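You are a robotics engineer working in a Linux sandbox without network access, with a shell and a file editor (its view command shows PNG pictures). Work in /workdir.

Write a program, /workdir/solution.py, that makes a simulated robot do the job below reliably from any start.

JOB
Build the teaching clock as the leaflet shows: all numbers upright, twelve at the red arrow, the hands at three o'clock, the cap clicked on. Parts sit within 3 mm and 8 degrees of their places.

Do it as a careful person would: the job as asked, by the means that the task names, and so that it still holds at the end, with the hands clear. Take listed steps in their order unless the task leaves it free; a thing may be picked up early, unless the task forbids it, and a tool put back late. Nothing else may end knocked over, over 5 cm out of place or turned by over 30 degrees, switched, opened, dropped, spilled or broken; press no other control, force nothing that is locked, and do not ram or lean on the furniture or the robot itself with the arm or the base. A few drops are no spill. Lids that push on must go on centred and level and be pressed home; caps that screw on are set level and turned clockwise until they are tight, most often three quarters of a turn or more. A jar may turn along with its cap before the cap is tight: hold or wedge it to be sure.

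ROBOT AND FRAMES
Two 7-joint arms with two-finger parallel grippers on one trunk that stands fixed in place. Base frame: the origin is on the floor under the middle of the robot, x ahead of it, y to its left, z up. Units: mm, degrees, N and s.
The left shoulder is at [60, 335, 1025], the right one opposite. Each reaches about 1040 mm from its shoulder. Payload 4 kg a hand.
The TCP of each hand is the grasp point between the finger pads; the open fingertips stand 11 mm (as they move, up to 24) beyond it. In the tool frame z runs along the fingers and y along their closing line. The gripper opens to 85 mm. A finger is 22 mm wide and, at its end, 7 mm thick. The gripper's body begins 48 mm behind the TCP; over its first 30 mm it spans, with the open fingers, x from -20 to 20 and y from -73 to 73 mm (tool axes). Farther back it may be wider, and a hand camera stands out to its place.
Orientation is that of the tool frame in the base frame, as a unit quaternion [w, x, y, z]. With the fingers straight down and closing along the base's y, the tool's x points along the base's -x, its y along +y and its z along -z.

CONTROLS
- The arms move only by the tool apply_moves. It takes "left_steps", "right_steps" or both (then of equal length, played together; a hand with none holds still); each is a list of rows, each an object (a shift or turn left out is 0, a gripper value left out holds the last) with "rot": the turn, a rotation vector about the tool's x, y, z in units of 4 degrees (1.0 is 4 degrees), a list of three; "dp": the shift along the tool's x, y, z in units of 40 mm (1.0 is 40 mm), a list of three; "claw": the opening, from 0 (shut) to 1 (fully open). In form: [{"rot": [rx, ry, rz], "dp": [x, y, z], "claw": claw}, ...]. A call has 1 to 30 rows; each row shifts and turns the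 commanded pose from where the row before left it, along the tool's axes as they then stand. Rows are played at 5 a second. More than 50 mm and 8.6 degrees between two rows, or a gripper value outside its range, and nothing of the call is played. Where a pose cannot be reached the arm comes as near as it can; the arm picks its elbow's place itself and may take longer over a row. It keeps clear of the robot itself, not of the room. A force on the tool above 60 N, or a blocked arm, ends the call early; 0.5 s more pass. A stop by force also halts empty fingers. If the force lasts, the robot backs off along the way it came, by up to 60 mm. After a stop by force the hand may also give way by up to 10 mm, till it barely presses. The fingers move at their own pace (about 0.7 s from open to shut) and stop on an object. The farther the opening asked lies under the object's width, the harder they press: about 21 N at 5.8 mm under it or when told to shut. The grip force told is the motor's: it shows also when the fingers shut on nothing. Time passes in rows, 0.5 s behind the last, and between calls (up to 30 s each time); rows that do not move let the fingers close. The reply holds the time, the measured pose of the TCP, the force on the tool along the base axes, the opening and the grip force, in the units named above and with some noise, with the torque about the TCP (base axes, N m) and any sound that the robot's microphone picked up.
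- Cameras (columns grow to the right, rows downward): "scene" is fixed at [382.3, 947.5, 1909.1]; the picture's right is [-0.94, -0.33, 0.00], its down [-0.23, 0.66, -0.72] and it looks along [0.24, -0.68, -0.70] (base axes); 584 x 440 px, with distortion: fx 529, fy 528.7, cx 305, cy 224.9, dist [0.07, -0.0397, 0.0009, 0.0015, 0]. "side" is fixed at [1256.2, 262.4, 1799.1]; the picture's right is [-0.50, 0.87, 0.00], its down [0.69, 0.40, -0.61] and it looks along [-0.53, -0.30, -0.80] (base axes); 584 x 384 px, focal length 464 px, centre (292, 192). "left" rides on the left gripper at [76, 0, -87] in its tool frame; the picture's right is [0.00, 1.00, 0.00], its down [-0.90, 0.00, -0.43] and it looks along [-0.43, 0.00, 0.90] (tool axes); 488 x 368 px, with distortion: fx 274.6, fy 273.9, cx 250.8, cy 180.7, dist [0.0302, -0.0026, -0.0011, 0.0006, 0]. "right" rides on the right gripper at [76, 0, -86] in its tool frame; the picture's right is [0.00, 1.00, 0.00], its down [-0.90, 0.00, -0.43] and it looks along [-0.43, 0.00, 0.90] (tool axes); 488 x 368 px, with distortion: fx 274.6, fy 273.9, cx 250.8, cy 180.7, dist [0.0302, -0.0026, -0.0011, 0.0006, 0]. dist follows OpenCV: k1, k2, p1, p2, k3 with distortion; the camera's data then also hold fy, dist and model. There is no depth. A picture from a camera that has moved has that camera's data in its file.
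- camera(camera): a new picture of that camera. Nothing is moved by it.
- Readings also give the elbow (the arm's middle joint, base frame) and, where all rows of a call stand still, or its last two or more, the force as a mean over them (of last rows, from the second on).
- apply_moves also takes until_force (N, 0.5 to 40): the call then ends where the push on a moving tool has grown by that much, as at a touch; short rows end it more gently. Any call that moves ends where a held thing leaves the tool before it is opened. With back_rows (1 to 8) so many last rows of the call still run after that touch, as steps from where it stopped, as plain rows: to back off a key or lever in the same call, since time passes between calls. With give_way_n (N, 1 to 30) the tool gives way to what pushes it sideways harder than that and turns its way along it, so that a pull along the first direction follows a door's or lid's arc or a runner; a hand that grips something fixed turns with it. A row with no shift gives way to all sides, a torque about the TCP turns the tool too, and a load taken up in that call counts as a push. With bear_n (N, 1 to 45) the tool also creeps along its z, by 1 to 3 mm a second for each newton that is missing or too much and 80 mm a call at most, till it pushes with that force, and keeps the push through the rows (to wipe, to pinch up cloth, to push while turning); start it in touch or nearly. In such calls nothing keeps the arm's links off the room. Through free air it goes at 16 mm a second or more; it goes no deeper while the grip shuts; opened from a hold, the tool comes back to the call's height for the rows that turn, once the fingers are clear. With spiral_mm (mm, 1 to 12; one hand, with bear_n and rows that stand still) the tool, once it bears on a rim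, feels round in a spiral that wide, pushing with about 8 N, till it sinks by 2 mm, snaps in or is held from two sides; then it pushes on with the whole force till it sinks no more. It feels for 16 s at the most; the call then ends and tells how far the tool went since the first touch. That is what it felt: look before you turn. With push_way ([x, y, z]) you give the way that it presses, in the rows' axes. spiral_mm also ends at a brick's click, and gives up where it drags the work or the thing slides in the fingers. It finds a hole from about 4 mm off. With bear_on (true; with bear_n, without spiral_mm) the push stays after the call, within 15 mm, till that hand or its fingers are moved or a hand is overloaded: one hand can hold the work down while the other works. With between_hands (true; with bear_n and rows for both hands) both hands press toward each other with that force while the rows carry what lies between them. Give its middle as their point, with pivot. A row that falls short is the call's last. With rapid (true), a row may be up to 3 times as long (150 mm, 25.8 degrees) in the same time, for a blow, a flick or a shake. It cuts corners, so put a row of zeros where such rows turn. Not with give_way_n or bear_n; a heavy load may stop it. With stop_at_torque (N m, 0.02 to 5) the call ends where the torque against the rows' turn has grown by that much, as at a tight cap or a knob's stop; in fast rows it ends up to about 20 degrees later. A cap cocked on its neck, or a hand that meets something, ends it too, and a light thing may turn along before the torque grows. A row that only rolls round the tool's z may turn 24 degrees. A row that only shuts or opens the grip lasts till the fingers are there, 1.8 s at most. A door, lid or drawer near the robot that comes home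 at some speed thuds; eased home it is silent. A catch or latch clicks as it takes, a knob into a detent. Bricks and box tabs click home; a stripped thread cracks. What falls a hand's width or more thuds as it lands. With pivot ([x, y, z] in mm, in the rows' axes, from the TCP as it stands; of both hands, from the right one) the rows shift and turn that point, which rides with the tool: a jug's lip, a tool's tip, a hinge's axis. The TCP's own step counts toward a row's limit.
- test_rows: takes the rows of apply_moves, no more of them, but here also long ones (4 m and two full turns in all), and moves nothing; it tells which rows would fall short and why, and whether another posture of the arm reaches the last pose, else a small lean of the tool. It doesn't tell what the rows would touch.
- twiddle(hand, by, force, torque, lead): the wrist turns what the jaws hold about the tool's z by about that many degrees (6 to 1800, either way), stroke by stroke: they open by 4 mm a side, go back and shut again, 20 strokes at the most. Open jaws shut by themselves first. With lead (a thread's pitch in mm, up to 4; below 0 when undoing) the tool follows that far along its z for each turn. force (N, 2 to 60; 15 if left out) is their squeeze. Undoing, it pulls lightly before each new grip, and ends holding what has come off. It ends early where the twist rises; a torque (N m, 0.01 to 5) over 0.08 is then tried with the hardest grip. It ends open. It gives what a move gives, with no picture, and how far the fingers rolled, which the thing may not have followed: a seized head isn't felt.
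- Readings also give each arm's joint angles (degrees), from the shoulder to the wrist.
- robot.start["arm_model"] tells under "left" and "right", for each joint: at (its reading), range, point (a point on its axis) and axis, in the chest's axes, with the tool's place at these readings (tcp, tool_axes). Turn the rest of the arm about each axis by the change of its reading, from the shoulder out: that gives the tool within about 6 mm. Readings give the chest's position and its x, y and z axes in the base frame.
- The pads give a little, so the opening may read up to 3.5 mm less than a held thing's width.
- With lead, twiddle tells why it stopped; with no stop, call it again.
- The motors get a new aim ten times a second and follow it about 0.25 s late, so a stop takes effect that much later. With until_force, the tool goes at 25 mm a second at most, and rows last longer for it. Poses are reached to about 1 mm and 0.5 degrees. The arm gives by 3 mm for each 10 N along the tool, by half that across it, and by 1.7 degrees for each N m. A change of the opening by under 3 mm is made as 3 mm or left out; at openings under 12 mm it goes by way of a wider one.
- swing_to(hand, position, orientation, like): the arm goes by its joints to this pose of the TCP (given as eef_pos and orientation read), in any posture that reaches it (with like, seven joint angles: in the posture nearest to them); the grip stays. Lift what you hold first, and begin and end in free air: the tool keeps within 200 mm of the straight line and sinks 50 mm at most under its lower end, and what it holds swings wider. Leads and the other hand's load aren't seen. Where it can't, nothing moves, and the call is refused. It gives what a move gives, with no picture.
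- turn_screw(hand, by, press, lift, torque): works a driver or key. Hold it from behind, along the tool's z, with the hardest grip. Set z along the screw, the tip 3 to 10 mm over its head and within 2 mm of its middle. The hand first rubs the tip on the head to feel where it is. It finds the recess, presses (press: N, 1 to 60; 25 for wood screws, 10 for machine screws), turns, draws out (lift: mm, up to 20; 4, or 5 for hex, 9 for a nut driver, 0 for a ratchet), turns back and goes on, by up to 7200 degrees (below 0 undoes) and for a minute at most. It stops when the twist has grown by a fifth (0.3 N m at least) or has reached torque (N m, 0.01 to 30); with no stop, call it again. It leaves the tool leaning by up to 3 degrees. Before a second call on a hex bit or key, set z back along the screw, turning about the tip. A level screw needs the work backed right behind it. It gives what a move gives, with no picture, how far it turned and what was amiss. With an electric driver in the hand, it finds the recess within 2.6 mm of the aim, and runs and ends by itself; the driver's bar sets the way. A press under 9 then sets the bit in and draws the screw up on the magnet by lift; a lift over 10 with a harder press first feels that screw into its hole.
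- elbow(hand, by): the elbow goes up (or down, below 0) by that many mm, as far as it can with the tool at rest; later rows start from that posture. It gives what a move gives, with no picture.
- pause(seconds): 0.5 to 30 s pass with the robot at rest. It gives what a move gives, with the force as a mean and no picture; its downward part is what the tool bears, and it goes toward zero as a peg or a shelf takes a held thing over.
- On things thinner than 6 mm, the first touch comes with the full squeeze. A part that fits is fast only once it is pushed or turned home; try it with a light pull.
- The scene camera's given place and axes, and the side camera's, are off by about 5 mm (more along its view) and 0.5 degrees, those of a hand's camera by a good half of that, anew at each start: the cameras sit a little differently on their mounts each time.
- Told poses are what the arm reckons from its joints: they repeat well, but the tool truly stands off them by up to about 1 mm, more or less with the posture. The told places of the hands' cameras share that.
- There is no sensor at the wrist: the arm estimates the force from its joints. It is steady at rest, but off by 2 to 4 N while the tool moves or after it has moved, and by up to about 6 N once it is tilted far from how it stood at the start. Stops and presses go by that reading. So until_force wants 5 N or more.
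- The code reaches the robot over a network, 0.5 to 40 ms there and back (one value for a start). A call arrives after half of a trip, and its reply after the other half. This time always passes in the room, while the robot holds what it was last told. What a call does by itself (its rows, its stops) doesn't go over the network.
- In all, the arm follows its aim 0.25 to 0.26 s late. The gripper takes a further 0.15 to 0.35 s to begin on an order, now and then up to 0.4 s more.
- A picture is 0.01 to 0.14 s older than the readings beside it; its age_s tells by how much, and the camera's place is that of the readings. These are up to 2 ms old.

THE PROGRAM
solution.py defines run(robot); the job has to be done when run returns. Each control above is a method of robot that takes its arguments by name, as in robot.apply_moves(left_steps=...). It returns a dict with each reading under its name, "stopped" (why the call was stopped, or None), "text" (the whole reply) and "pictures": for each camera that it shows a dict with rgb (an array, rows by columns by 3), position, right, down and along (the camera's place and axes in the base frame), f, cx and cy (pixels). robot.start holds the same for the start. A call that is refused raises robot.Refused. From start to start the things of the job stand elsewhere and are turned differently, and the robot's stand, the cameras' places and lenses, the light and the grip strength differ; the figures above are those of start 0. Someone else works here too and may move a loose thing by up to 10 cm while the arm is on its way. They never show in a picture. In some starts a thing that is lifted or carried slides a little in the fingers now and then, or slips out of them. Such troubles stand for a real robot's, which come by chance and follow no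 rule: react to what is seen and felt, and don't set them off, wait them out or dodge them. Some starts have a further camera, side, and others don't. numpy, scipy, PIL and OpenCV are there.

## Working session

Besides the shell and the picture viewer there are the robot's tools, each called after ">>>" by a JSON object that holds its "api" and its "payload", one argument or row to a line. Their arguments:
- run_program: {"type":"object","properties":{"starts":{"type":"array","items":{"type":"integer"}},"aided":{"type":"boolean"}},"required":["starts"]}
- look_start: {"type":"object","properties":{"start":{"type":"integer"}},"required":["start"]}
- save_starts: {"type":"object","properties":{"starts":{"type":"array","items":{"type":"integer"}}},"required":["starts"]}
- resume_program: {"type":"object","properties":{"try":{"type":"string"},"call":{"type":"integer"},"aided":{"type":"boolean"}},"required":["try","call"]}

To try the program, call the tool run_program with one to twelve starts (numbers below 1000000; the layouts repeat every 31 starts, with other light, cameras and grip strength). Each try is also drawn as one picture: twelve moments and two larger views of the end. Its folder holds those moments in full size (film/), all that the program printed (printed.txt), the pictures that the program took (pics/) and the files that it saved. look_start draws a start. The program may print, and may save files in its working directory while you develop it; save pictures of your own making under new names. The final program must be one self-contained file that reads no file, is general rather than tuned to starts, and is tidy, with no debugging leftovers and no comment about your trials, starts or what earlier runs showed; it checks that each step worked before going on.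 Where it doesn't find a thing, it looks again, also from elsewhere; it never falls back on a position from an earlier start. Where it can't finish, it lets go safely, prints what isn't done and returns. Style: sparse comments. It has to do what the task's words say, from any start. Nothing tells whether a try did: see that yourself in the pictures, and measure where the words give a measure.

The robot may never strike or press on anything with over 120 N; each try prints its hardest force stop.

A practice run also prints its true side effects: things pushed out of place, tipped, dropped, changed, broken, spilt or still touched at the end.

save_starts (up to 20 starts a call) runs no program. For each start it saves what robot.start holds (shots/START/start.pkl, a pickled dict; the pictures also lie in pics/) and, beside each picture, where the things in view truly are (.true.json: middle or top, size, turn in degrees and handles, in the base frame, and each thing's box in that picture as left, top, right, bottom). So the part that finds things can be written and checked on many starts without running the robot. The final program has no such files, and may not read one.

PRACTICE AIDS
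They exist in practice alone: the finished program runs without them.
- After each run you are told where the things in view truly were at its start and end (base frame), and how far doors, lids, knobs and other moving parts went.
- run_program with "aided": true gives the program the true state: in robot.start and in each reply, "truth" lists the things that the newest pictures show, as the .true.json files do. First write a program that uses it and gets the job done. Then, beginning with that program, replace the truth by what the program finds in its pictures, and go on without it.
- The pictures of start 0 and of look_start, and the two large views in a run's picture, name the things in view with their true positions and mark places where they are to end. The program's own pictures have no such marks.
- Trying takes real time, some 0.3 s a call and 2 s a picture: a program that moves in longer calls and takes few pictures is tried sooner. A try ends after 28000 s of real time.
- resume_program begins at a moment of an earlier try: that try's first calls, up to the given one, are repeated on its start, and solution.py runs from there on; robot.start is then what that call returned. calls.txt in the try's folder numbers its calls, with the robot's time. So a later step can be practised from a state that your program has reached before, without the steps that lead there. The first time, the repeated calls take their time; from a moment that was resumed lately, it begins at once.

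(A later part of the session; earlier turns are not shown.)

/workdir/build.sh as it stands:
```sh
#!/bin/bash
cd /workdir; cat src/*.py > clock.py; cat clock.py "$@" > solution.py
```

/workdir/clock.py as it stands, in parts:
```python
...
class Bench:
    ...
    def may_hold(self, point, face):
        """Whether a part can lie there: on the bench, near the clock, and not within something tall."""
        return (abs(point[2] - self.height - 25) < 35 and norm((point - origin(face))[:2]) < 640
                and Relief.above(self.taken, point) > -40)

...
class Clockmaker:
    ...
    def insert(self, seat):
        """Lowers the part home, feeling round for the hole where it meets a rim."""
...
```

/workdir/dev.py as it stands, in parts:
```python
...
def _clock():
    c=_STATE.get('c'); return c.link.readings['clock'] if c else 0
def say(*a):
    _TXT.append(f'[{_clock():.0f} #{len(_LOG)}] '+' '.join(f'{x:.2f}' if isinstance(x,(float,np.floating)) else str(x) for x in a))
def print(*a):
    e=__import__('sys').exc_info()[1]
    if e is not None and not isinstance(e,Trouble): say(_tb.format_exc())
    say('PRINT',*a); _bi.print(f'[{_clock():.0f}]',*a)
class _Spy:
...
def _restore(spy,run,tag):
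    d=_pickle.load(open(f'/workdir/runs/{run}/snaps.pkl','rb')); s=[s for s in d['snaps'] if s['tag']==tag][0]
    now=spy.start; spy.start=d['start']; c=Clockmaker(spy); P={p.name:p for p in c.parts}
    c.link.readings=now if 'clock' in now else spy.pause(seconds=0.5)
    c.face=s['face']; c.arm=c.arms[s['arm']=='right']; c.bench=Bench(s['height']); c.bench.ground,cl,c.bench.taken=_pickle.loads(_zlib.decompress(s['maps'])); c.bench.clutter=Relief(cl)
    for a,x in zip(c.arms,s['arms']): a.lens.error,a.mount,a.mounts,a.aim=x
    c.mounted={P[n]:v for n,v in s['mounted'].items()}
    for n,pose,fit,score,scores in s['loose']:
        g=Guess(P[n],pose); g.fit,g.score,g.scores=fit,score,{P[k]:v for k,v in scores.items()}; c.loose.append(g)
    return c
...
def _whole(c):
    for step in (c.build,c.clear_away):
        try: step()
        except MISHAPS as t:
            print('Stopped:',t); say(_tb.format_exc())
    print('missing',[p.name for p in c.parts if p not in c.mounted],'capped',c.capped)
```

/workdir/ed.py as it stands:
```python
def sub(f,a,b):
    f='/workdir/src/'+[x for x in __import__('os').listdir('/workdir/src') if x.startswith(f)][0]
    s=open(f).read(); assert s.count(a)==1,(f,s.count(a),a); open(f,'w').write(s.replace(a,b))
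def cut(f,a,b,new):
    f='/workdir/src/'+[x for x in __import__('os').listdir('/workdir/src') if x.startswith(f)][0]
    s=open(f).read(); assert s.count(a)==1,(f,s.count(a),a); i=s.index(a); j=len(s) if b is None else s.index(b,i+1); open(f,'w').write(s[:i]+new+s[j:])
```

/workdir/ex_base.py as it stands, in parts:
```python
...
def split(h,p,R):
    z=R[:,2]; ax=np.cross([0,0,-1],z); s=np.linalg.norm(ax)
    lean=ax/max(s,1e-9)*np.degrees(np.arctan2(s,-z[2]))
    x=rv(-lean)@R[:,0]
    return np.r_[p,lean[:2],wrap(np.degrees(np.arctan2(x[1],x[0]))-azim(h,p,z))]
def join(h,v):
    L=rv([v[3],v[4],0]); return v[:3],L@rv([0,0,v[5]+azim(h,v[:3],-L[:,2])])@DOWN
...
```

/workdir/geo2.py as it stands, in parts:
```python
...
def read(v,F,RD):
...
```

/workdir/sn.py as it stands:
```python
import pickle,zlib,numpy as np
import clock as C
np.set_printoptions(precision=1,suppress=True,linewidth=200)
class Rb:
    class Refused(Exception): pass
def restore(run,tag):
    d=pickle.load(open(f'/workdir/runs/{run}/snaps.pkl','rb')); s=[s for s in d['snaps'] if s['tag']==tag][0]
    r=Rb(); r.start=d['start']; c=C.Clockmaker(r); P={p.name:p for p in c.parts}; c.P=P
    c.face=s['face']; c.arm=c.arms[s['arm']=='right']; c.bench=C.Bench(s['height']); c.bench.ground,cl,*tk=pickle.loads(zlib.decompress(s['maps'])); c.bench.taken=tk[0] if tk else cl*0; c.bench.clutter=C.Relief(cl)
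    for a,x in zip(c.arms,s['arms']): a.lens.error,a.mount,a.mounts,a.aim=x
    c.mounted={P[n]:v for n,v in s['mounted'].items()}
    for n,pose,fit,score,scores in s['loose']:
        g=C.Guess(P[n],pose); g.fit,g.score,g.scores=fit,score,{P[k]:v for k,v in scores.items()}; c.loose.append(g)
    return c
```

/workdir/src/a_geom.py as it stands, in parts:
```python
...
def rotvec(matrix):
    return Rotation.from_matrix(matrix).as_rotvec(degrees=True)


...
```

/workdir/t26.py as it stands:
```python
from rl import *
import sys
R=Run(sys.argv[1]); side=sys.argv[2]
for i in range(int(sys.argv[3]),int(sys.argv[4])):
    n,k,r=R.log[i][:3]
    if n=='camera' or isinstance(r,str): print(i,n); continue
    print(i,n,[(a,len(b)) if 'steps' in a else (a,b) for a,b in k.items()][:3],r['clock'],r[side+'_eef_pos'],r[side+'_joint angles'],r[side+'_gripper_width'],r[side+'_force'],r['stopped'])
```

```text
[1334] The block 2 needs another try: Expected `matrix` to have shape (3, 3) or (N, 3, 3), got (1, 3936, 3, 3).
[1487] The block 2 needs another try: Expected `matrix` to have shape (3, 3) or (N, 3, 3), got (1, 3936, 3, 3).
[1492] The block 2 needs another try: Expected `matrix` to have shape (3, 3) or (N, 3, 3), got (1, 3936, 3, 3).
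[1497] The block 2 needs another try: Expected `matrix` to have shape (3, 3) or (N, 3, 3), got (1, 3936, 3, 3).
[1503] The block 2 needs another try: Expected `matrix` to have shape (3, 3) or (N, 3, 3), got (1, 3936, 3, 3).
[1508] The block 2 needs another try: Expected `matrix` to have shape (3, 3) or (N, 3, 3), got (1, 3936, 3, 3).
[1514] The block 2 needs another try: Expected `matrix` to have shape (3, 3) or (N, 3, 3), got (1, 3936, 3, 3).
[1519] The block 2 needs another try: Expected `matrix` to have shape (3, 3) or (N, 3, 3), got (1, 3936, 3, 3).
[1525] The block 2 needs another try: Expected `matrix` to have shape (3, 3) or (N, 3, 3), got (1, 3936, 3, 3).
[1530] The block 2 needs another try: Expected `matrix` to have shape (3, 3) or (N, 3, 3), got (1, 3936, 3, 3).
[1535] The block 2 needs another try: Expected `matrix` to have shape (3, 3) or (N, 3, 3), got (1, 3936, 3, 3).
[1541] The block 2 needs another try: Expected `matrix` to have shape (3, 3) or (N, 3, 3), got (1, 3936, 3, 3).
[1546] Stopped: the next step cannot follow
[1552] missing ['block 2', 'hour hand', 'minute hand', 'cap'] capped False

start 14: the program ran to its end; ended at 1195 s after 891 calls; force stops 0; side effects: hours on the floor; picture: runs/015_start14/film.png
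truly, at the start (base frame, mm): teaching clock face middle [635.0, 100.0, 878.0], turned -90.0 degrees; number seven block middle [676.0, 382.0, 872.0], turned -11.0 degrees; number two block middle [725.0, 439.0, 872.0], turned -152.0 degrees; number twelve block middle [505.0, 466.0, 872.0], turned 77.0 degrees; number nine block middle [591.0, 281.0, 872.0], turned 157.0 degrees; number four block middle [626.0, 369.0, 872.0], turned -94.0 degrees; number five block middle [719.0, 330.0, 872.0], turned -85.0 degrees; number one block middle [682.0, -313.0, 872.0], turned -70.0 degrees; number ten block middle [531.0, -124.0, 872.0], turned -11.0 degrees; number six block middle [555.0, -52.0, 869.0], turned 155.0 degrees; number eleven block middle [660.0, -47.0, 860.0], turned 59.0 degrees; number three block middle [624.0, -149.0, 872.0], turned 154.0 degrees; number eight block middle [761.0, -288.0, 869.0], turned 72.0 degrees; hour hand middle [677.0, 525.0, 865.0], turned 135.0 degrees; minute hand middle [728.0, -146.0, 865.0], turned -95.0 degrees; axle cap middle [697.0, -244.0, 867.0], turned -46.0 degrees
truly, at the end (base frame, mm): teaching clock face middle [635.0, 100.0, 878.0], turned -90.0 degrees; number seven block middle [553.0, 147.0, 874.0], turned -90.0 degrees; number two block middle [682.0, 19.0, 874.0], turned -88.0 degrees; number twelve block middle [386.0, -384.0, 13.0], turned 125.0 degrees; number nine block middle [635.0, 194.0, 874.0], turned -90.0 degrees; number four block middle [588.0, 19.0, 874.0], turned -89.0 degrees; number five block middle [553.0, 53.0, 874.0], turned -90.0 degrees; number one block middle [717.0, 53.0, 874.0], turned -90.0 degrees; number ten block middle [682.0, 182.0, 874.0], turned -90.0 degrees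; number six block middle [541.0, 100.0, 874.0], turned -90.0 degrees; number eleven block middle [717.0, 147.0, 874.0], turned -90.0 degrees; number three block middle [636.0, 6.0, 874.0], turned -90.0 degrees; number eight block middle [588.0, 182.0, 874.0], turned -90.0 degrees; hour hand middle [677.0, 525.0, 865.0], turned 135.0 degrees; minute hand middle [728.0, -146.0, 865.0], turned -95.0 degrees; axle cap middle [697.0, -244.0, 867.0], turned -46.0 degrees
 (N, 3, 3), got (1, 3936, 3, 3).
[621] The block 11 needs another try: Expected `matrix` to have shape (3, 3) or (N, 3, 3), got (1, 3936, 3, 3).
[626] The block 11 needs another try: Expected `matrix` to have shape (3, 3) or (N, 3, 3), got (1, 3936, 3, 3).
[632] The block 11 needs another try: Expected `matrix` to have shape (3, 3) or (N, 3, 3), got (1, 3936, 3, 3).
[638] The block 11 needs another try: Expected `matrix` to have shape (3, 3) or (N, 3, 3), got (1, 3936, 3, 3).
[643] The block 11 needs another try: Expected `matrix` to have shape (3, 3) or (N, 3, 3), got (1, 3936, 3, 3).
[649] The block 11 needs another try: Expected `matrix` to have shape (3, 3) or (N, 3, 3), got (1, 3936, 3, 3).
[655] The block 11 needs another try: Expected `matrix` to have shape (3, 3) or (N, 3, 3), got (1, 3936, 3, 3).
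[681] The block 12 needs another try: stopped in row 12 (left hand): the held thing left the tool; the commanded pose is now the measured one.
[781] The block 12 is left out for now: it is not to be seen.
[861] The block 11 needs another try: Expected `matrix` to have shape (3, 3) or (N, 3, 3), got (1, 3936, 3, 3).
[872] The block 11 needs another try: Expected `matrix` to have shape (3, 3) or (N, 3, 3), got (1, 3936, 3, 3).
[878] The block 11 needs another try: Expected `matrix` to have shape (3, 3) or (N, 3, 3), got (1, 3936, 3, 3).
[884] The block 11 needs another try: Expected `matrix` to have shape (3, 3) or (N, 3, 3), got (1, 3936, 3, 3).
[889] The block 11 needs another try: Expected `matrix` to have shape (3, 3) or (N, 3, 3), got (1, 3936, 3, 3).
[894] The block 11 needs another try: Expected `matrix` to have shape (3, 3) or (N, 3, 3), got (1, 3936, 3, 3).
[899] The block 11 needs another try: Expected `matrix` to have shape (3, 3) or (N, 3, 3), got (1, 3936, 3, 3).
[904] The block 11 needs another try: Expected `matrix` to have shape (3, 3) or (N, 3, 3), got (1, 3936, 3, 3).
[909] The block 11 needs another try: Expected `matrix` to have shape (3, 3) or (N, 3, 3), got (1, 3936, 3, 3).
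[914] The block 11 needs another try: Expected `matrix` to have shape (3, 3) or (N, 3, 3), got (1, 3936, 3, 3).
[920] The block 11 needs another try: Expected `matrix` to have shape (3, 3) or (N, 3, 3), got (1, 3936, 3, 3).
[1034] The block 12 is left out for now: it is not to be seen.
[1185] The block 12 is left out for now: it is not to be seen.
[1190] Stopped: the next step cannot follow
[1195] missing ['block 12', 'hour hand', 'minute hand', 'cap'] capped False

start 18: the program ran to its end; ended at 946 s after 723 calls; force stops 0; side effects: none; picture: runs/015_start18/film.png
truly, at the start (base frame, mm): teaching clock face middle [635.0, 200.0, 878.0], turned -90.0 degrees; number seven block middle [605.0, 448.0, 872.0], turned 109.0 degrees; number two block middle [520.0, 368.0, 872.0], turned 145.0 degrees; number twelve block middle [517.0, 500.0, 872.0], turned 71.0 degrees; number nine block middle [629.0, 632.0, 863.0], turned 175.0 degrees; number four block middle [688.0, 363.0, 872.0], turned -42.0 degrees; number five block middle [727.0, 516.0, 872.0], turned -18.0 degrees; number one block middle [503.0, 26.0, 864.0], turned 55.0 degrees; number ten block middle [581.0, -185.0, 872.0], turned -164.0 degrees; number six block middle [706.0, 40.0, 872.0], turned 31.0 degrees; number eleven block middle [703.0, -216.0, 872.0], turned -111.0 degrees; number three block middle [499.0, -206.0, 863.0], turned -5.0 degrees; number eight block middle [541.0, -19.0, 872.0], turned -119.0 degrees; hour hand middle [725.0, 622.0, 861.0], turned -65.0 degrees; minute hand middle [739.0, -54.0, 865.0], turned 57.0 degrees; axle cap middle [730.0, -128.0, 867.0], turned 9.0 degrees
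truly, at the end (base frame, mm): teaching clock face middle [635.0, 200.0, 878.0], turned -90.0 degrees; number seven block middle [554.0, 247.0, 874.0], turned -90.0 degrees; number two block middle [683.0, 118.0, 874.0], turned -90.0 degrees; number twelve block middle [730.0, 200.0, 874.0], turned -90.0 degrees; number nine block middle [635.0, 294.0, 874.0], turned -89.0 degrees; number four block middle [588.0, 118.0, 874.0], turned -90.0 degrees; number five block middle [554.0, 153.0, 874.0], turned -90.0 degrees; number one block middle [717.0, 153.0, 874.0], turned -90.0 degrees; number ten block middle [683.0, 281.0, 874.0], turned -90.0 degrees; number six block middle [541.0, 200.0, 874.0], turned -89.0 degrees; number eleven block middle [717.0, 247.0, 874.0], turned -90.0 degrees; number three block middle [635.0, 106.0, 874.0], turned -90.0 degrees; number eight block middle [588.0, 282.0, 874.0], turned -90.0 degrees; hour hand middle [635.0, 188.0, 877.0], turned 180.0 degrees; minute hand middle [658.0, 200.0, 889.0], turned -90.0 degrees; axle cap middle [635.0, 200.0, 904.0], turned 46.0 degrees
 seen.
[512] The block 10 needs another try: Expected `matrix` to have shape (3, 3) or (N, 3, 3), got (1, 9492, 3, 3).
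[517] The block 10 needs another try: Expected `matrix` to have shape (3, 3) or (N, 3, 3), got (1, 9492, 3, 3).
[522] The block 10 needs another try: Expected `matrix` to have shape (3, 3) or (N, 3, 3), got (1, 9492, 3, 3).
[528] The block 10 needs another try: Expected `matrix` to have shape (3, 3) or (N, 3, 3), got (1, 9492, 3, 3).
[534] The block 10 needs another try: Expected `matrix` to have shape (3, 3) or (N, 3, 3), got (1, 9492, 3, 3).
[540] The block 10 needs another try: Expected `matrix` to have shape (3, 3) or (N, 3, 3), got (1, 9492, 3, 3).
[545] The block 10 needs another try: Expected `matrix` to have shape (3, 3) or (N, 3, 3), got (1, 9492, 3, 3).
[550] The block 10 needs another try: Expected `matrix` to have shape (3, 3) or (N, 3, 3), got (1, 9492, 3, 3).
[555] The block 10 needs another try: Expected `matrix` to have shape (3, 3) or (N, 3, 3), got (1, 9492, 3, 3).
[560] The block 10 needs another try: Expected `matrix` to have shape (3, 3) or (N, 3, 3), got (1, 9492, 3, 3).
[566] The block 10 needs another try: Expected `matrix` to have shape (3, 3) or (N, 3, 3), got (1, 9492, 3, 3).
[602] The block 11 needs another try: Expected `matrix` to have shape (3, 3) or (N, 3, 3), got (1, 3936, 3, 3).
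[608] The block 11 needs another try: Expected `matrix` to have shape (3, 3) or (N, 3, 3), got (1, 3936, 3, 3).
[614] The block 11 needs another try: Expected `matrix` to have shape (3, 3) or (N, 3, 3), got (1, 3936, 3, 3).
[620] The block 11 needs another try: Expected `matrix` to have shape (3, 3) or (N, 3, 3), got (1, 3936, 3, 3).
[626] The block 11 needs another try: Expected `matrix` to have shape (3, 3) or (N, 3, 3), got (1, 3936, 3, 3).
[633] The block 11 needs another try: Expected `matrix` to have shape (3, 3) or (N, 3, 3), got (1, 3936, 3, 3).
[639] The block 11 needs another try: Expected `matrix` to have shape (3, 3) or (N, 3, 3), got (1, 3936, 3, 3).
[644] The block 11 needs another try: Expected `matrix` to have shape (3, 3) or (N, 3, 3), got (1, 3936, 3, 3).
[651] The block 11 needs another try: Expected `matrix` to have shape (3, 3) or (N, 3, 3), got (1, 3936, 3, 3).
[656] The block 11 needs another try: Expected `matrix` to have shape (3, 3) or (N, 3, 3), got (1, 3936, 3, 3).
[662] The block 11 needs another try: Expected `matrix` to have shape (3, 3) or (N, 3, 3), got (1, 3936, 3, 3).
[946] missing [] capped True

start 29: the program ran to its end; ended at 1581 s after 1251 calls; force stops 0; side effects: none; picture: runs/015_start29/film.png
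truly, at the start (base frame, mm): teaching clock face middle [685.0, 50.0, 878.0], turned -90.0 degrees; number seven block middle [758.0, 326.0, 872.0], turned -40.0 degrees; number two block middle [735.0, 480.0, 872.0], turned 130.0 degrees; number twelve block middle [632.0, 373.0, 872.0], turned 131.0 degrees; number nine block middle [646.0, 292.0, 872.0], turned 78.0 degrees; number four block middle [693.0, 189.0, 864.0], turned 95.0 degrees; number five block middle [782.0, 262.0, 872.0], turned 47.0 degrees; number one block middle [630.0, -298.0, 872.0], turned 6.0 degrees; number ten block middle [705.0, -255.0, 872.0], turned -158.0 degrees; number six block middle [696.0, -122.0, 872.0], turned -179.0 degrees; number eleven block middle [533.0, -151.0, 860.0], turned -150.0 degrees; number three block middle [699.0, -318.0, 872.0], turned -96.0 degrees; number eight block middle [672.0, -364.0, 872.0], turned 25.0 degrees; hour hand middle [791.0, 391.0, 865.0], turned 75.0 degrees; minute hand middle [791.0, -324.0, 865.0], turned -171.0 degrees; axle cap middle [733.0, -403.0, 858.0], turned 68.0 degrees
truly, at the end (base frame, mm): teaching clock face middle [685.0, 50.0, 878.0], turned -90.0 degrees; number seven block middle [603.0, 98.0, 874.0], turned -90.0 degrees; number two block middle [732.0, -31.0, 874.0], turned -90.0 degrees; number twelve block middle [779.0, 50.0, 874.0], turned -90.0 degrees; number nine block middle [684.0, 145.0, 874.0], turned -90.0 degrees; number four block middle [637.0, -31.0, 874.0], turned -90.0 degrees; number five block middle [603.0, 3.0, 874.0], turned -90.0 degrees; number one block middle [766.0, 3.0, 874.0], turned -90.0 degrees; number ten block middle [731.0, 132.0, 874.0], turned -89.0 degrees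; number six block middle [590.0, 50.0, 874.0], turned -90.0 degrees; number eleven block middle [766.0, 98.0, 874.0], turned -90.0 degrees; number three block middle [684.0, -43.0, 874.0], turned -90.0 degrees; number eight block middle [637.0, 131.0, 874.0], turned -89.0 degrees; hour hand middle [684.0, 39.0, 877.0], turned -179.0 degrees; minute hand middle [708.0, 50.0, 889.0], turned -90.0 degrees; axle cap middle [643.0, 32.0, 881.0], turned -33.0 degrees
now the measured one.
[1390] The cap needs another try: Expected `matrix` to have shape (3, 3) or (N, 3, 3), got (24, 1798, 3, 3).
[1401] The cap needs another try: Expected `matrix` to have shape (3, 3) or (N, 3, 3), got (24, 1798, 3, 3).
[1406] The cap needs another try: Expected `matrix` to have shape (3, 3) or (N, 3, 3), got (24, 1798, 3, 3).
[1413] The cap needs another try: Expected `matrix` to have shape (3, 3) or (N, 3, 3), got (24, 1798, 3, 3).
[1424] The cap needs another try: Expected `matrix` to have shape (3, 3) or (N, 3, 3), got (24, 1798, 3, 3).
[1430] The cap needs another try: Expected `matrix` to have shape (3, 3) or (N, 3, 3), got (24, 1798, 3, 3).
[1436] The cap needs another try: Expected `matrix` to have shape (3, 3) or (N, 3, 3), got (24, 1798, 3, 3).
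[1443] The cap needs another try: Expected `matrix` to have shape (3, 3) or (N, 3, 3), got (24, 1798, 3, 3).
[1450] The cap needs another try: Expected `matrix` to have shape (3, 3) or (N, 3, 3), got (24, 1798, 3, 3).
[1460] The cap needs another try: Expected `matrix` to have shape (3, 3) or (N, 3, 3), got (24, 1798, 3, 3).
[1466] The cap needs another try: Expected `matrix` to have shape (3, 3) or (N, 3, 3), got (24, 1798, 3, 3).
[1518] The cap needs another try: Expected `matrix` to have shape (3, 3) or (N, 3, 3), got (24, 1798, 3, 3).
[1522] The cap needs another try: Expected `matrix` to have shape (3, 3) or (N, 3, 3), got (24, 1798, 3, 3).
[1527] The cap needs another try: Expected `matrix` to have shape (3, 3) or (N, 3, 3), got (24, 1798, 3, 3).
[1534] The cap needs another try: Expected `matrix` to have shape (3, 3) or (N, 3, 3), got (24, 1798, 3, 3).
[1539] The cap needs another try: Expected `matrix` to have shape (3, 3) or (N, 3, 3), got (24, 1798, 3, 3).
[1544] The cap needs another try: Expected `matrix` to have shape (3, 3) or (N, 3, 3), got (24, 1798, 3, 3).
[1550] The cap needs another try: Expected `matrix` to have shape (3, 3) or (N, 3, 3), got (24, 1798, 3, 3).
[1555] The cap needs another try: Expected `matrix` to have shape (3, 3) or (N, 3, 3), got (24, 1798, 3, 3).
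[1561] The cap needs another try: Expected `matrix` to have shape (3, 3) or (N, 3, 3), got (24, 1798, 3, 3).
[1566] The cap needs another try: Expected `matrix` to have shape (3, 3) or (N, 3, 3), got (24, 1798, 3, 3).
[1572] The cap needs another try: Expected `matrix` to have shape (3, 3) or (N, 3, 3), got (24, 1798, 3, 3).
[1577] Stopped: the next step cannot follow
[1581] missing ['cap'] capped False

start 30: the program ran to its end; ended at 1722 s after 1254 calls; force stops 0; side effects: none; picture: runs/015_start30/film.png
truly, at the start (base frame, mm): teaching clock face middle [635.0, 100.0, 878.0], turned -90.0 degrees; number seven block middle [671.0, 307.0, 872.0], turned -166.0 degrees; number two block middle [495.0, 547.0, 860.0], turned 36.0 degrees; number twelve block middle [582.0, 556.0, 863.0], turned 25.0 degrees; number nine block middle [756.0, 357.0, 863.0], turned -74.0 degrees; number four block middle [650.0, 368.0, 872.0], turned -45.0 degrees; number five block middle [582.0, 283.0, 872.0], turned 2.0 degrees; number one block middle [566.0, -265.0, 872.0], turned 21.0 degrees; number ten block middle [544.0, -45.0, 867.0], turned -90.0 degrees; number six block middle [618.0, -318.0, 872.0], turned -106.0 degrees; number eleven block middle [490.0, -325.0, 860.0], turned -164.0 degrees; number three block middle [645.0, -42.0, 863.0], turned 21.0 degrees; number eight block middle [505.0, -104.0, 868.0], turned -126.0 degrees; hour hand middle [667.0, 450.0, 865.0], turned -85.0 degrees; minute hand middle [764.0, -168.0, 863.0], turned -67.0 degrees; axle cap middle [727.0, -319.0, 867.0], turned 45.0 degrees
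truly, at the end (base frame, mm): teaching clock face middle [614.0, 122.0, 878.0], turned -90.0 degrees; number seven block middle [533.0, 169.0, 874.0], turned -90.0 degrees; number two block middle [662.0, 40.0, 874.0], turned -90.0 degrees; number twelve block middle [708.0, 122.0, 874.0], turned -91.0 degrees; number nine block middle [615.0, 216.0, 874.0], turned -90.0 degrees; number four block middle [567.0, 41.0, 874.0], turned -90.0 degrees; number five block middle [533.0, 74.0, 874.0], turned -90.0 degrees; number one block middle [696.0, 75.0, 874.0], turned -90.0 degrees; number ten block middle [661.0, 203.0, 874.0], turned -90.0 degrees; number six block middle [520.0, 121.0, 874.0], turned -91.0 degrees; number eleven block middle [696.0, 169.0, 874.0], turned -90.0 degrees; number three block middle [615.0, 28.0, 874.0], turned -90.0 degrees; number eight block middle [567.0, 203.0, 874.0], turned -90.0 degrees; hour hand middle [614.0, 111.0, 877.0], turned 180.0 degrees; minute hand middle [638.0, 122.0, 889.0], turned -90.0 degrees; axle cap middle [614.0, 122.0, 904.0], turned -159.0 degrees
 Expected `matrix` to have shape (3, 3) or (N, 3, 3), got (1, 3936, 3, 3).
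[1384] The block 11 needs another try: Expected `matrix` to have shape (3, 3) or (N, 3, 3), got (1, 3936, 3, 3).
[1389] The block 11 needs another try: Expected `matrix` to have shape (3, 3) or (N, 3, 3), got (1, 3936, 3, 3).
[1395] The block 11 needs another try: Expected `matrix` to have shape (3, 3) or (N, 3, 3), got (1, 3936, 3, 3).
[1400] The block 11 needs another try: Expected `matrix` to have shape (3, 3) or (N, 3, 3), got (1, 3936, 3, 3).
[1405] The block 11 needs another try: Expected `matrix` to have shape (3, 3) or (N, 3, 3), got (1, 3936, 3, 3).
[1410] The block 11 needs another try: Expected `matrix` to have shape (3, 3) or (N, 3, 3), got (1, 3936, 3, 3).
[1415] The block 11 needs another try: Expected `matrix` to have shape (3, 3) or (N, 3, 3), got (1, 3936, 3, 3).
[1420] The block 11 needs another try: Expected `matrix` to have shape (3, 3) or (N, 3, 3), got (1, 3936, 3, 3).
[1426] The block 11 needs another try: Expected `matrix` to have shape (3, 3) or (N, 3, 3), got (1, 3936, 3, 3).
[1559] The minute hand needs another try: swing_to was refused: it found no way there; nothing moved.
[1576] The minute hand needs another try: Expected `matrix` to have shape (3, 3) or (N, 3, 3), got (1, 1180, 3, 3).
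[1581] The minute hand needs another try: Expected `matrix` to have shape (3, 3) or (N, 3, 3), got (1, 1180, 3, 3).
[1585] The minute hand needs another try: Expected `matrix` to have shape (3, 3) or (N, 3, 3), got (1, 1180, 3, 3).
[1589] The minute hand needs another try: Expected `matrix` to have shape (3, 3) or (N, 3, 3), got (1, 1180, 3, 3).
[1594] The minute hand needs another try: Expected `matrix` to have shape (3, 3) or (N, 3, 3), got (1, 1180, 3, 3).
[1598] The minute hand needs another try: Expected `matrix` to have shape (3, 3) or (N, 3, 3), got (1, 1180, 3, 3).
[1603] The minute hand needs another try: Expected `matrix` to have shape (3, 3) or (N, 3, 3), got (1, 1180, 3, 3).
[1607] The minute hand needs another try: Expected `matrix` to have shape (3, 3) or (N, 3, 3), got (1, 1180, 3, 3).
[1612] The minute hand needs another try: Expected `matrix` to have shape (3, 3) or (N, 3, 3), got (1, 1180, 3, 3).
[1616] The minute hand needs another try: Expected `matrix` to have shape (3, 3) or (N, 3, 3), got (1, 1180, 3, 3).
[1620] The minute hand needs another try: Expected `matrix` to have shape (3, 3) or (N, 3, 3), got (1, 1180, 3, 3).
[1722] missing [] capped True

start 16: the program ran to its end; ended at 970 s after 754 calls; force stops 0; side effects: none; picture: runs/015_start16/film.png
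truly, at the start (base frame, mm): teaching clock face middle [624.0, 141.0, 878.0], turned -89.0 degrees; number seven block middle [483.0, 467.0, 864.0], turned 98.0 degrees; number two block middle [685.0, 575.0, 872.0], turned 113.0 degrees; number twelve block middle [567.0, 577.0, 872.0], turned -122.0 degrees; number nine block middle [579.0, 451.0, 872.0], turned 73.0 degrees; number four block middle [650.0, 523.0, 872.0], turned 57.0 degrees; number five block middle [597.0, 323.0, 869.0], turned 26.0 degrees; number one block middle [584.0, -93.0, 872.0], turned -88.0 degrees; number ten block middle [503.0, -47.0, 863.0], turned 179.0 degrees; number six block middle [656.0, -200.0, 872.0], turned 110.0 degrees; number eleven block middle [634.0, -40.0, 872.0], turned 127.0 degrees; number three block middle [737.0, -257.0, 872.0], turned 20.0 degrees; number eight block middle [528.0, -110.0, 872.0], turned -159.0 degrees; hour hand middle [752.0, 391.0, 861.0], turned -10.0 degrees; minute hand middle [713.0, -102.0, 865.0], turned 117.0 degrees; axle cap middle [698.0, -196.0, 867.0], turned -164.0 degrees
truly, at the end (base frame, mm): teaching clock face middle [625.0, 141.0, 878.0], turned -89.0 degrees; number seven block middle [542.0, 187.0, 874.0], turned -90.0 degrees; number two block middle [672.0, 60.0, 874.0], turned -89.0 degrees; number twelve block middle [719.0, 142.0, 874.0], turned -89.0 degrees; number nine block middle [624.0, 235.0, 874.0], turned -90.0 degrees; number four block middle [579.0, 60.0, 874.0], turned -90.0 degrees; number five block middle [543.0, 93.0, 874.0], turned -89.0 degrees; number one block middle [707.0, 95.0, 874.0], turned -89.0 degrees; number ten block middle [670.0, 223.0, 874.0], turned -90.0 degrees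; number six block middle [531.0, 141.0, 874.0], turned -89.0 degrees; number eleven block middle [706.0, 189.0, 874.0], turned -90.0 degrees; number three block middle [625.0, 47.0, 874.0], turned -89.0 degrees; number eight block middle [576.0, 222.0, 874.0], turned -89.0 degrees; hour hand middle [752.0, 391.0, 861.0], turned -9.0 degrees; minute hand middle [713.0, -102.0, 865.0], turned 117.0 degrees; axle cap middle [698.0, -196.0, 867.0], turned -164.0 degrees
is free and within reach.
[782] The hour hand needs another try: no grasp is free and within reach.
[787] The hour hand needs another try: no grasp is free and within reach.
[793] The hour hand needs another try: no grasp is free and within reach.
[798] The hour hand needs another try: no grasp is free and within reach.
[804] The hour hand needs another try: no grasp is free and within reach.
[809] The hour hand needs another try: no grasp is free and within reach.
[814] The hour hand needs another try: no grasp is free and within reach.
[820] The hour hand needs another try: no grasp is free and within reach.
[825] The hour hand needs another try: no grasp is free and within reach.
[830] The hour hand needs another try: no grasp is free and within reach.
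[836] The hour hand needs another try: no grasp is free and within reach.
[842] The hour hand needs another try: no grasp is free and within reach.
[848] The hour hand needs another try: no grasp is free and within reach.
[853] The hour hand needs another try: no grasp is free and within reach.
[870] The hour hand needs another try: no grasp is free and within reach.
[877] The hour hand needs another try: no grasp is free and within reach.
[882] The hour hand needs another try: no grasp is free and within reach.
[887] The hour hand needs another try: no grasp is free and within reach.
[893] The hour hand needs another try: no grasp is free and within reach.
[898] The hour hand needs another try: no grasp is free and within reach.
[904] The hour hand needs another try: no grasp is free and within reach.
[909] The hour hand needs another try: no grasp is free and within reach.
[914] The hour hand needs another try: no grasp is free and within reach.
[920] The hour hand needs another try: no grasp is free and within reach.
[926] The hour hand needs another try: no grasp is free and within reach.
[932] The hour hand needs another try: no grasp is free and within reach.
[937] The hour hand needs another try: no grasp is free and within reach.
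[943] The hour hand needs another try: no grasp is free and within reach.
[948] The hour hand needs another try: no grasp is free and within reach.
[953] The hour hand needs another try: no grasp is free and within reach.
[959] The hour hand needs another try: no grasp is free and within reach.
[964] The hour hand needs another try: no grasp is free and within reach.
[965] Stopped: the next step cannot follow
[970] missing ['hour hand', 'minute hand', 'cap'] capped False

start 21: the program ran to its end; ended at 715 s after 596 calls; force stops 0; side effects: none; picture: runs/015_start21/film.png
truly, at the start (base frame, mm): teaching clock face middle [635.0, 150.0, 878.0], turned -90.0 degrees; number seven block middle [488.0, 390.0, 864.0], turned -165.0 degrees; number two block middle [640.0, 357.0, 872.0], turned -94.0 degrees; number twelve block middle [532.0, 553.0, 872.0], turned 173.0 degrees; number nine block middle [688.0, 465.0, 872.0], turned 77.0 degrees; number four block middle [733.0, 526.0, 872.0], turned -57.0 degrees; number five block middle [535.0, 503.0, 872.0], turned -31.0 degrees; number one block middle [710.0, -263.0, 872.0], turned -147.0 degrees; number ten block middle [596.0, -122.0, 872.0], turned -67.0 degrees; number six block middle [578.0, -243.0, 872.0], turned -121.0 degrees; number eleven block middle [537.0, 0.0, 869.0], turned -141.0 degrees; number three block middle [529.0, -223.0, 872.0], turned 30.0 degrees; number eight block middle [607.0, -53.0, 872.0], turned -41.0 degrees; hour hand middle [758.0, 395.0, 861.0], turned -8.0 degrees; minute hand middle [763.0, -102.0, 865.0], turned -99.0 degrees; axle cap middle [720.0, -188.0, 867.0], turned -173.0 degrees
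truly, at the end (base frame, mm): teaching clock face middle [635.0, 150.0, 878.0], turned -90.0 degrees; number seven block middle [553.0, 196.0, 874.0], turned -89.0 degrees; number two block middle [682.0, 69.0, 874.0], turned -89.0 degrees; number twelve block middle [729.0, 150.0, 874.0], turned -89.0 degrees; number nine block middle [634.0, 244.0, 874.0], turned -90.0 degrees; number four block middle [589.0, 68.0, 874.0], turned -89.0 degrees; number five block middle [553.0, 102.0, 874.0], turned -90.0 degrees; number one block middle [717.0, 103.0, 874.0], turned -89.0 degrees; number ten block middle [681.0, 232.0, 874.0], turned -90.0 degrees; number six block middle [541.0, 149.0, 874.0], turned -90.0 degrees; number eleven block middle [716.0, 197.0, 874.0], turned -91.0 degrees; number three block middle [636.0, 56.0, 874.0], turned -90.0 degrees; number eight block middle [587.0, 230.0, 874.0], turned -90.0 degrees; hour hand middle [758.0, 395.0, 861.0], turned -8.0 degrees; minute hand middle [763.0, -102.0, 865.0], turned -99.0 degrees; axle cap middle [720.0, -188.0, 867.0], turned -173.0 degrees
is free and within reach.
[527] The hour hand needs another try: no grasp is free and within reach.
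[534] The hour hand needs another try: no grasp is free and within reach.
[540] The hour hand needs another try: no grasp is free and within reach.
[545] The hour hand needs another try: no grasp is free and within reach.
[550] The hour hand needs another try: no grasp is free and within reach.
[554] The hour hand needs another try: no grasp is free and within reach.
[560] The hour hand needs another try: no grasp is free and within reach.
[565] The hour hand needs another try: no grasp is free and within reach.
[570] The hour hand needs another try: no grasp is free and within reach.
[574] The hour hand needs another try: no grasp is free and within reach.
[579] The hour hand needs another try: no grasp is free and within reach.
[584] The hour hand needs another try: no grasp is free and within reach.
[588] The hour hand needs another try: no grasp is free and within reach.
[595] The hour hand needs another try: no grasp is free and within reach.
[600] The hour hand needs another try: no grasp is free and within reach.
[605] The hour hand needs another try: no grasp is free and within reach.
[609] The hour hand needs another try: no grasp is free and within reach.
[614] The hour hand needs another try: no grasp is free and within reach.
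[618] The hour hand needs another try: no grasp is free and within reach.
[625] The hour hand needs another try: no grasp is free and within reach.
[631] The hour hand needs another try: no grasp is free and within reach.
[638] The hour hand needs another try: no grasp is free and within reach.
[644] The hour hand needs another try: no grasp is free and within reach.
[652] The hour hand needs another try: no grasp is free and within reach.
[660] The hour hand needs another try: no grasp is free and within reach.
[668] The hour hand needs another try: no grasp is free and within reach.
[676] The hour hand needs another try: no grasp is free and within reach.
[684] The hour hand needs another try: no grasp is free and within reach.
[690] The hour hand needs another try: no grasp is free and within reach.
[696] The hour hand needs another try: no grasp is free and within reach.
[702] The hour hand needs another try: no grasp is free and within reach.
[709] The hour hand needs another try: no grasp is free and within reach.
[711] Stopped: the next step cannot follow
[715] missing ['hour hand', 'minute hand', 'cap'] capped False

start 2: the program ran to its end; ended at 1718 s after 1207 calls; force stops 0; side effects: none; picture: runs/015_start2/film.png
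truly, at the start (base frame, mm): teaching clock face middle [635.0, 0.0, 878.0], turned -90.0 degrees; number seven block middle [727.0, 434.0, 867.0], turned 27.0 degrees; number two block middle [497.0, 300.0, 860.0], turned -38.0 degrees; number twelve block middle [543.0, 252.0, 872.0], turned -67.0 degrees; number nine block middle [522.0, 163.0, 872.0], turned -146.0 degrees; number four block middle [733.0, 374.0, 872.0], turned -36.0 degrees; number five block middle [639.0, 406.0, 872.0], turned -1.0 degrees; number one block middle [515.0, -219.0, 872.0], turned 2.0 degrees; number ten block middle [514.0, -324.0, 872.0], turned -118.0 degrees; number six block middle [573.0, -293.0, 872.0], turned 107.0 degrees; number eleven block middle [558.0, -434.0, 860.0], turned 66.0 degrees; number three block middle [656.0, -276.0, 872.0], turned -139.0 degrees; number eight block middle [686.0, -400.0, 872.0], turned -170.0 degrees; hour hand middle [701.0, 203.0, 865.0], turned 96.0 degrees; minute hand middle [731.0, -185.0, 868.0], turned 52.0 degrees; axle cap middle [740.0, -291.0, 867.0], turned -51.0 degrees
truly, at the end (base frame, mm): teaching clock face middle [635.0, 0.0, 878.0], turned -90.0 degrees; number seven block middle [653.0, 43.0, 884.0], turned 150.0 degrees; number two block middle [682.0, -81.0, 874.0], turned -90.0 degrees; number twelve block middle [591.0, 16.0, 884.0], turned 1.0 degrees; number nine block middle [634.0, 95.0, 874.0], turned -90.0 degrees; number four block middle [588.0, -81.0, 874.0], turned -90.0 degrees; number five block middle [553.0, -47.0, 874.0], turned -90.0 degrees; number one block middle [717.0, -46.0, 874.0], turned -90.0 degrees; number ten block middle [682.0, 82.0, 874.0], turned -89.0 degrees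; number six block middle [541.0, 0.0, 874.0], turned -90.0 degrees; number eleven block middle [717.0, 47.0, 874.0], turned -90.0 degrees; number three block middle [635.0, -94.0, 874.0], turned -90.0 degrees; number eight block middle [588.0, 82.0, 874.0], turned -90.0 degrees; hour hand middle [701.0, 203.0, 865.0], turned 96.0 degrees; minute hand middle [731.0, -185.0, 868.0], turned 52.0 degrees; axle cap middle [740.0, -291.0, 867.0], turned -51.0 degrees
ot (1, 9492, 3, 3).
[1538] The block 7 needs another try: Expected `matrix` to have shape (3, 3) or (N, 3, 3), got (1, 9492, 3, 3).
[1544] The block 7 needs another try: Expected `matrix` to have shape (3, 3) or (N, 3, 3), got (1, 9492, 3, 3).
[1549] The block 7 needs another try: Expected `matrix` to have shape (3, 3) or (N, 3, 3), got (1, 9492, 3, 3).
[1554] The block 7 needs another try: Expected `matrix` to have shape (3, 3) or (N, 3, 3), got (1, 9492, 3, 3).
[1559] The block 7 needs another try: Expected `matrix` to have shape (3, 3) or (N, 3, 3), got (1, 9492, 3, 3).
[1565] The block 7 needs another try: Expected `matrix` to have shape (3, 3) or (N, 3, 3), got (1, 9492, 3, 3).
[1570] The block 7 needs another try: Expected `matrix` to have shape (3, 3) or (N, 3, 3), got (1, 9492, 3, 3).
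[1576] The block 7 needs another try: Expected `matrix` to have shape (3, 3) or (N, 3, 3), got (1, 9492, 3, 3).
[1581] The block 7 needs another try: Expected `matrix` to have shape (3, 3) or (N, 3, 3), got (1, 9492, 3, 3).
[1631] The block 12 needs another try: it sits so in the fingers that they would touch the clock.
[1642] The block 12 needs another try: Expected `matrix` to have shape (3, 3) or (N, 3, 3), got (1, 3940, 3, 3).
[1650] The block 12 needs another try: Expected `matrix` to have shape (3, 3) or (N, 3, 3), got (1, 3940, 3, 3).
[1658] The block 12 needs another try: Expected `matrix` to have shape (3, 3) or (N, 3, 3), got (1, 3940, 3, 3).
[1664] The block 12 needs another try: Expected `matrix` to have shape (3, 3) or (N, 3, 3), got (1, 3940, 3, 3).
[1671] The block 12 needs another try: Expected `matrix` to have shape (3, 3) or (N, 3, 3), got (1, 3940, 3, 3).
[1678] The block 12 needs another try: Expected `matrix` to have shape (3, 3) or (N, 3, 3), got (1, 3940, 3, 3).
[1683] The block 12 needs another try: Expected `matrix` to have shape (3, 3) or (N, 3, 3), got (1, 3940, 3, 3).
[1688] The block 12 needs another try: Expected `matrix` to have shape (3, 3) or (N, 3, 3), got (1, 3940, 3, 3).
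[1694] The block 12 needs another try: Expected `matrix` to have shape (3, 3) or (N, 3, 3), got (1, 3940, 3, 3).
[1699] The block 12 needs another try: Expected `matrix` to have shape (3, 3) or (N, 3, 3), got (1, 3940, 3, 3).
[1708] The block 12 needs another try: Expected `matrix` to have shape (3, 3) or (N, 3, 3), got (1, 3940, 3, 3).
[1713] Stopped: the next step cannot follow
[1718] missing ['block 7', 'block 12', 'hour hand', 'minute hand', 'cap'] capped False
```

```bash
cd /workdir
cat > /tmp/e.py <<'E'
import sys; sys.path.insert(0,'/workdir')
from ed import *
sub('a','''    return Rotation.from_matrix(matrix).as_rotvec(degrees=True)
''','''    return Rotation.from_matrix(matrix.reshape(-1, 3, 3)).as_rotvec(degrees=True).reshape(matrix.shape[:-1])
''')
s=open('/workdir/dev.py').read()
s=s.replace("say('PRINT',*a); _bi.print(f'[{_clock():.0f}]',*a)","say('PRINT',*a)")
s=s.replace("    print('missing',[p.name for p in c.parts if p not in c.mounted],'capped',c.capped)","    m=('missing',[p.name for p in c.parts if p not in c.mounted],'capped',c.capped,'retries',sum('PRINT' in t for t in _TXT)); say('RESULT',*m); _bi.print(*m)")
open('/workdir/dev.py','w').write(s)
E
python3 /tmp/e.py; cat > fails.py <<'E'
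import sys,glob,re
for f in sorted(glob.glob(f'runs/{sys.argv[1]}*/dev.txt'),key=lambda f:int(re.search(r'start(\d+)',f)[1])):
    out=[];last=None
    for l in open(f):
        if 'PRINT' in l or 'heard' in l and 'snap' not in l or 'RESULT' in l:
            m=re.match(r'\[\d+ (#\d+)\] +(.*)',l); t=m[2].replace('PRINT ','').replace('The ','').replace(' needs another try','').replace('text: ','').replace('; the commanded pose is now the measured one','').replace('block ','b')[:75]
            if 'Expected' in t: continue
            if t==last: out[-1]+='+'
            else: out.append(m[1]+' '+t)
            last=t
    print(f.split('/')[1],' | '.join(out))
E
python3 fails.py 015; grep -h "END real" runs/015*/dev.txt | tr '\n' ' '
```

```text
015_start2 #266 b7: it no longer lies where it was seen. | #554 b12: stopped in row 6 (right hand): the held thing left the tool. | #745 b7: it sits so in the fingers that they would touch the clock. | #1136 b12: it sits so in the fingers that they would touch the clock. | #1204 Stopped: the next step cannot follow | #1207 missing ['b7', 'b12', 'hour hand', 'minute hand', 'cap'] capped False
015_start5 #90 b2: its place is out of reach. | #626 b12: it no longer lies where it was seen. | #763 b7: it sits so in the fingers that they would touch the clock.+ | #1055 Stopped: the next step cannot follow | #1057 missing ['b7', 'hour hand', 'minute hand', 'cap'] capped False
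015_start8 #911 Stopped: the next step cannot follow | #913 missing ['cap'] capped False
015_start9 #698 Stopped: the next step cannot follow | #700 missing ['cap'] capped False
015_start10 #548 hour hand: no grasp is free and within reach.+++++++++++++++++++++++++++++++++++ | #724 Stopped: the next step cannot follow | #727 missing ['hour hand', 'minute hand', 'cap'] capped False
015_start11 #325 b8: it no longer lies where it was seen. | #1131 Stopped: the next step cannot follow | #1134 missing ['b2', 'hour hand', 'minute hand', 'cap'] capped False
015_start14 #505 heard: thud, thud | #505 b12: stopped in row 12 (left hand): the held thing left the tool. | #584 b12 is left out for now: it is not to be seen.++ | #889 Stopped: the next step cannot follow | #891 missing ['b12', 'hour hand', 'minute hand', 'cap'] capped False
015_start16 #566 hour hand: no grasp is free and within reach.+++++++++++++++++++++++++++++++++++ | #751 Stopped: the next step cannot follow | #754 missing ['hour hand', 'minute hand', 'cap'] capped False
015_start18 #335 b10: it no longer lies where it was seen. | #723 missing [] capped True
015_start21 #381 hour hand: no grasp is free and within reach.+++++++++++++++++++++++++++++++++++ | #593 Stopped: the next step cannot follow | #596 missing ['hour hand', 'minute hand', 'cap'] capped False
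015_start29 #94 b2: stopped in row 1 (left hand): the held thing left the tool. | #418 b9: the arm does not get to its place. | #1100 cap: stopped in row 11 (right hand): the held thing left the tool. | #1249 Stopped: the next step cannot follow | #1251 missing ['cap'] capped False
015_start30 #13 left camera is not measured yet: the pictures of the dial do not agree. | #285 b7: stopped in row 10 (left hand): the held thing left the tool. | #765 b12: zero-size array to reduction operation minimum which has no identity.+++++++++++ | #1114 minute hand: swing_to was refused: it found no way there; nothing moved. | #1254 missing [] capped True
[934 #727] END real 1299 [1552 #1134] END real 2036 [1195 #891] END real 1699 [970 #754] END real 1356 [946 #723] END real 1393 [1718 #1207] END real 2249 [715 #596] END real 1028 [1581 #1251] END real 2119 [1722 #1254] END real 2237 [1387 #1057] END real 1861 [1222 #913] END real 1645 [910 #700] END real 1290 
```

```bash
cd /workdir && ./build.sh && cat > show.sh <<'E'
#!/bin/bash
# run from to
awk -v a=$2 -v b=$3 '{ if (match($0,/#[0-9]+\]/)) {n=substr($0,RSTART+1,RLENGTH-2)+0; if (n>=a && n<=b) print}}' runs/$1/dev.txt | grep -v "Expected\|Traceback" | cut -c1-${4:-170}
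E
chmod +x show.sh; ./show.sh 015_start14 490 512; python3 t26.py 015_start14 left 496 506 | cut -c1-170; ./show.sh 015_start30 760 766; grep -m1 -B14 "^ValueError: zero-size" runs/015_start30/dev.txt | cut -c1-150;  ./show.sh 015_start30 1100 1116; python3 t26.py 015_start30 right 1106 1115 | cut -c1-170
```

```text
[666 #494] inspect block 12 0.83 1.08 True 0 [505.6 465.9 871.9] tilt 0 ('blue', array([505.2, 466.3, 872. ]))
[666 #494] PLAN block 12 left w26 tilt 0 lean 10->10 cost 1.3 tip [0. 0. 2.] FINAL
[669 #496] hover 0.69 [-0.3  0.2 -0.   0.  -0.  -0. ]
[676 #504]   stop: stopped in row 12 (left hand): the held thing left the tool; the commanded pose is now the measured one
[679 #505]   text: heard: thud, thud
[681 #505] PRINT The block 12 needs another try: stopped in row 12 (left hand): the held thing left the tool; the commanded pose is now the measured one.
[685 #510] inspect None ('blue', array([569.5, 297. , 871. ]))
496 apply_moves [('left_steps', 1)] 670.0 [504.0, 461.7, 932.4] [24.7, 31.5, 53.6, 99.5, -20.6, 56.0, -43.2] 36.9 [1.9, 0.5, -1.1] None
497 apply_moves [('left_steps', 1)] 670.7 [504.8, 462.2, 932.5] [24.5, 31.6, 53.5, 99.3, -20.7, 56.1, -43.2] 36.9 [2.4, -2.0, -2.2] None
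498 apply_moves [('left_steps', 1)] 671.4 [503.9, 462.5, 932.8] [25.1, 31.7, 53.9, 99.5, -20.4, 56.0, -43.9] 36.9 [-0.7, 0.2, -1.3] None
499 apply_moves [('left_steps', 1)] 672.2 [504.1, 461.3, 932.7] [25.0, 31.6, 53.7, 99.5, -20.3, 55.9, -43.5] 36.9 [0.2, -1.2, -3.3] None
500 apply_moves [('left_steps', 8), ('until_force', 8)] 674.3 [504.2, 461.5, 897.0] [23.2, 34.4, 51.1, 102.5, -23.1, 50.6, -41.9] 36.9 [1.5, 0.8, -2.4] None
501 apply_moves [('left_steps', 1)] 675.4 [504.2, 461.5, 897.2] [23.2, 34.3, 51.1, 102.5, -23.1, 50.6, -41.9] 26.0 [1.3, 0.7, -2.1] None
502 apply_moves [('left_steps', 2)] 676.5 [504.8, 461.2, 957.2] [25.7, 29.7, 54.4, 97.0, -18.2, 59.5, -45.1] 26.0 [0.6, -0.2, -0.2] None
503 apply_moves [('left_steps', 22)] 679.3 [569.3, 297.1, 962.8] [19.4, 31.3, 25.9, 82.2, -14.3, 68.5, 16.8] 0.0 [0.0, 1.0, -0.4] stopped in row 12 (left hand): the held 
504 pause [('seconds', 1)] 680.9 [569.3, 297.0, 962.9] [19.4, 31.3, 26.0, 82.3, -14.4, 68.4, 16.7] 0.0 [0.1, 0.5, 0.4] None
505 apply_moves [('left_steps', 1)] 681.6 [569.3, 297.0, 962.9] [19.4, 31.3, 26.0, 82.3, -14.4, 68.4, 16.7] 0.0 [0.3, 0.7, 0.5] None
[1095 #765] inspect block 12 0.76 0.98 True 0 [582.8 555.8 862.4] tilt 90 ('blue', array([583. , 555.2, 862.8]))
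[1095 #765] PRINT The block 12 needs another try: zero-size array to reduction operation minimum which has no identity.

[1083 #758] PRINT The block 11 needs another try: Expected `matrix` to have shape (3, 3) or (N, 3, 3), got (1, 3936, 3, 3).
[1085 #759] ===== block 12 (resume call 759)
[1095 #765] inspect block 12 0.76 0.98 True 0 [582.8 555.8 862.4] tilt 90 ('blue', array([583. , 555.2, 862.8]))
[1095 #765] Traceback (most recent call last):
  File "solution.py", line 1689, in mount
    self.carry_once(part)
    ~~~~~~~~~~~~~~~^^^^^^
  File "solution.py", line 1625, in carry_once
    move = planner.next_move(thing.pose, ready, self.shunned)
  File "solution.py", line 1210, in next_move
    onward = (there + to_go[:, None, None]).min(0)
    return umr_minimum(a, axis, None, out, keepdims, initial, where)
ValueError: zero-size array to reduction operation minimum which has no identity
[1539 #1103] insert hour hand [ 0.2  0.1 -0.6 -0.2 -0.1 -0.1]
[1541 #1106] seated hour hand 0.89 [ 0.2 -0.2  0.1  0.   0.  -0.2]
[1541 #1106] ===== minute hand (resume call 1106)
[1549 #1110] inspect minute hand 0.82 0.82 True 0 [ 743.9 -177.7  865.4] tilt 9 ('blue', array([ 764.7, -168. ,  858.3]))
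[1549 #1110] PLAN minute hand right w23 tilt 9 lean 11->20 cost 1.7 tip [ 0.  0. -2.] FINAL
[1559 #1114]   refused swing_to it found no way there; nothing moved
[1559 #1114] PRINT The minute hand needs another try: swing_to was refused: it found no way there; nothing moved.
1106 apply_moves [('left_steps', 8)] 1543.8 [350.9, -452.1, 1109.8] [69.7, -12.1, 79.7, 95.8, 11.7, 86.8, -12.9] 85.1 [1.3, 0.2, -0.2] None
1107 camera
1108 apply_moves [('left_steps', 23)] 1549.0 [350.9, -452.1, 1109.8] [69.7, -12.0, 79.7, 95.8, 11.7, 86.8, -12.8] 85.1 [1.1, 0.4, 0.4] None
1109 camera
1110 apply_moves [('left_steps', 16)] 1553.8 [350.9, -452.2, 1109.8] [69.7, -12.0, 79.7, 95.8, 11.7, 86.8, -12.8] 85.1 [0.9, 0.8, -0.3] None
1111 apply_moves [('right_steps', 12)] 1557.7 [737.2, -178.1, 921.7] [172.2, -60.3, 122.3, 51.4, 52.0, 77.3, -33.2] 34.6 [1.5, 0.9, 0.1] None
1112 apply_moves [('right_steps', 1)] 1559.2 [738.1, -177.9, 944.2] [173.0, -59.4, 121.6, 48.4, 51.6, 80.3, -31.8] 34.6 [0.1, 0.0, 1.1] None
1113 swing_to
1114 apply_moves [('right_steps', 1)] 1559.9 [737.9, -178.0, 943.2] [173.0, -59.5, 121.6, 48.4, 51.6, 80.3, -31.8] 34.6 [-0.2, -0.2, 1.0] None
```

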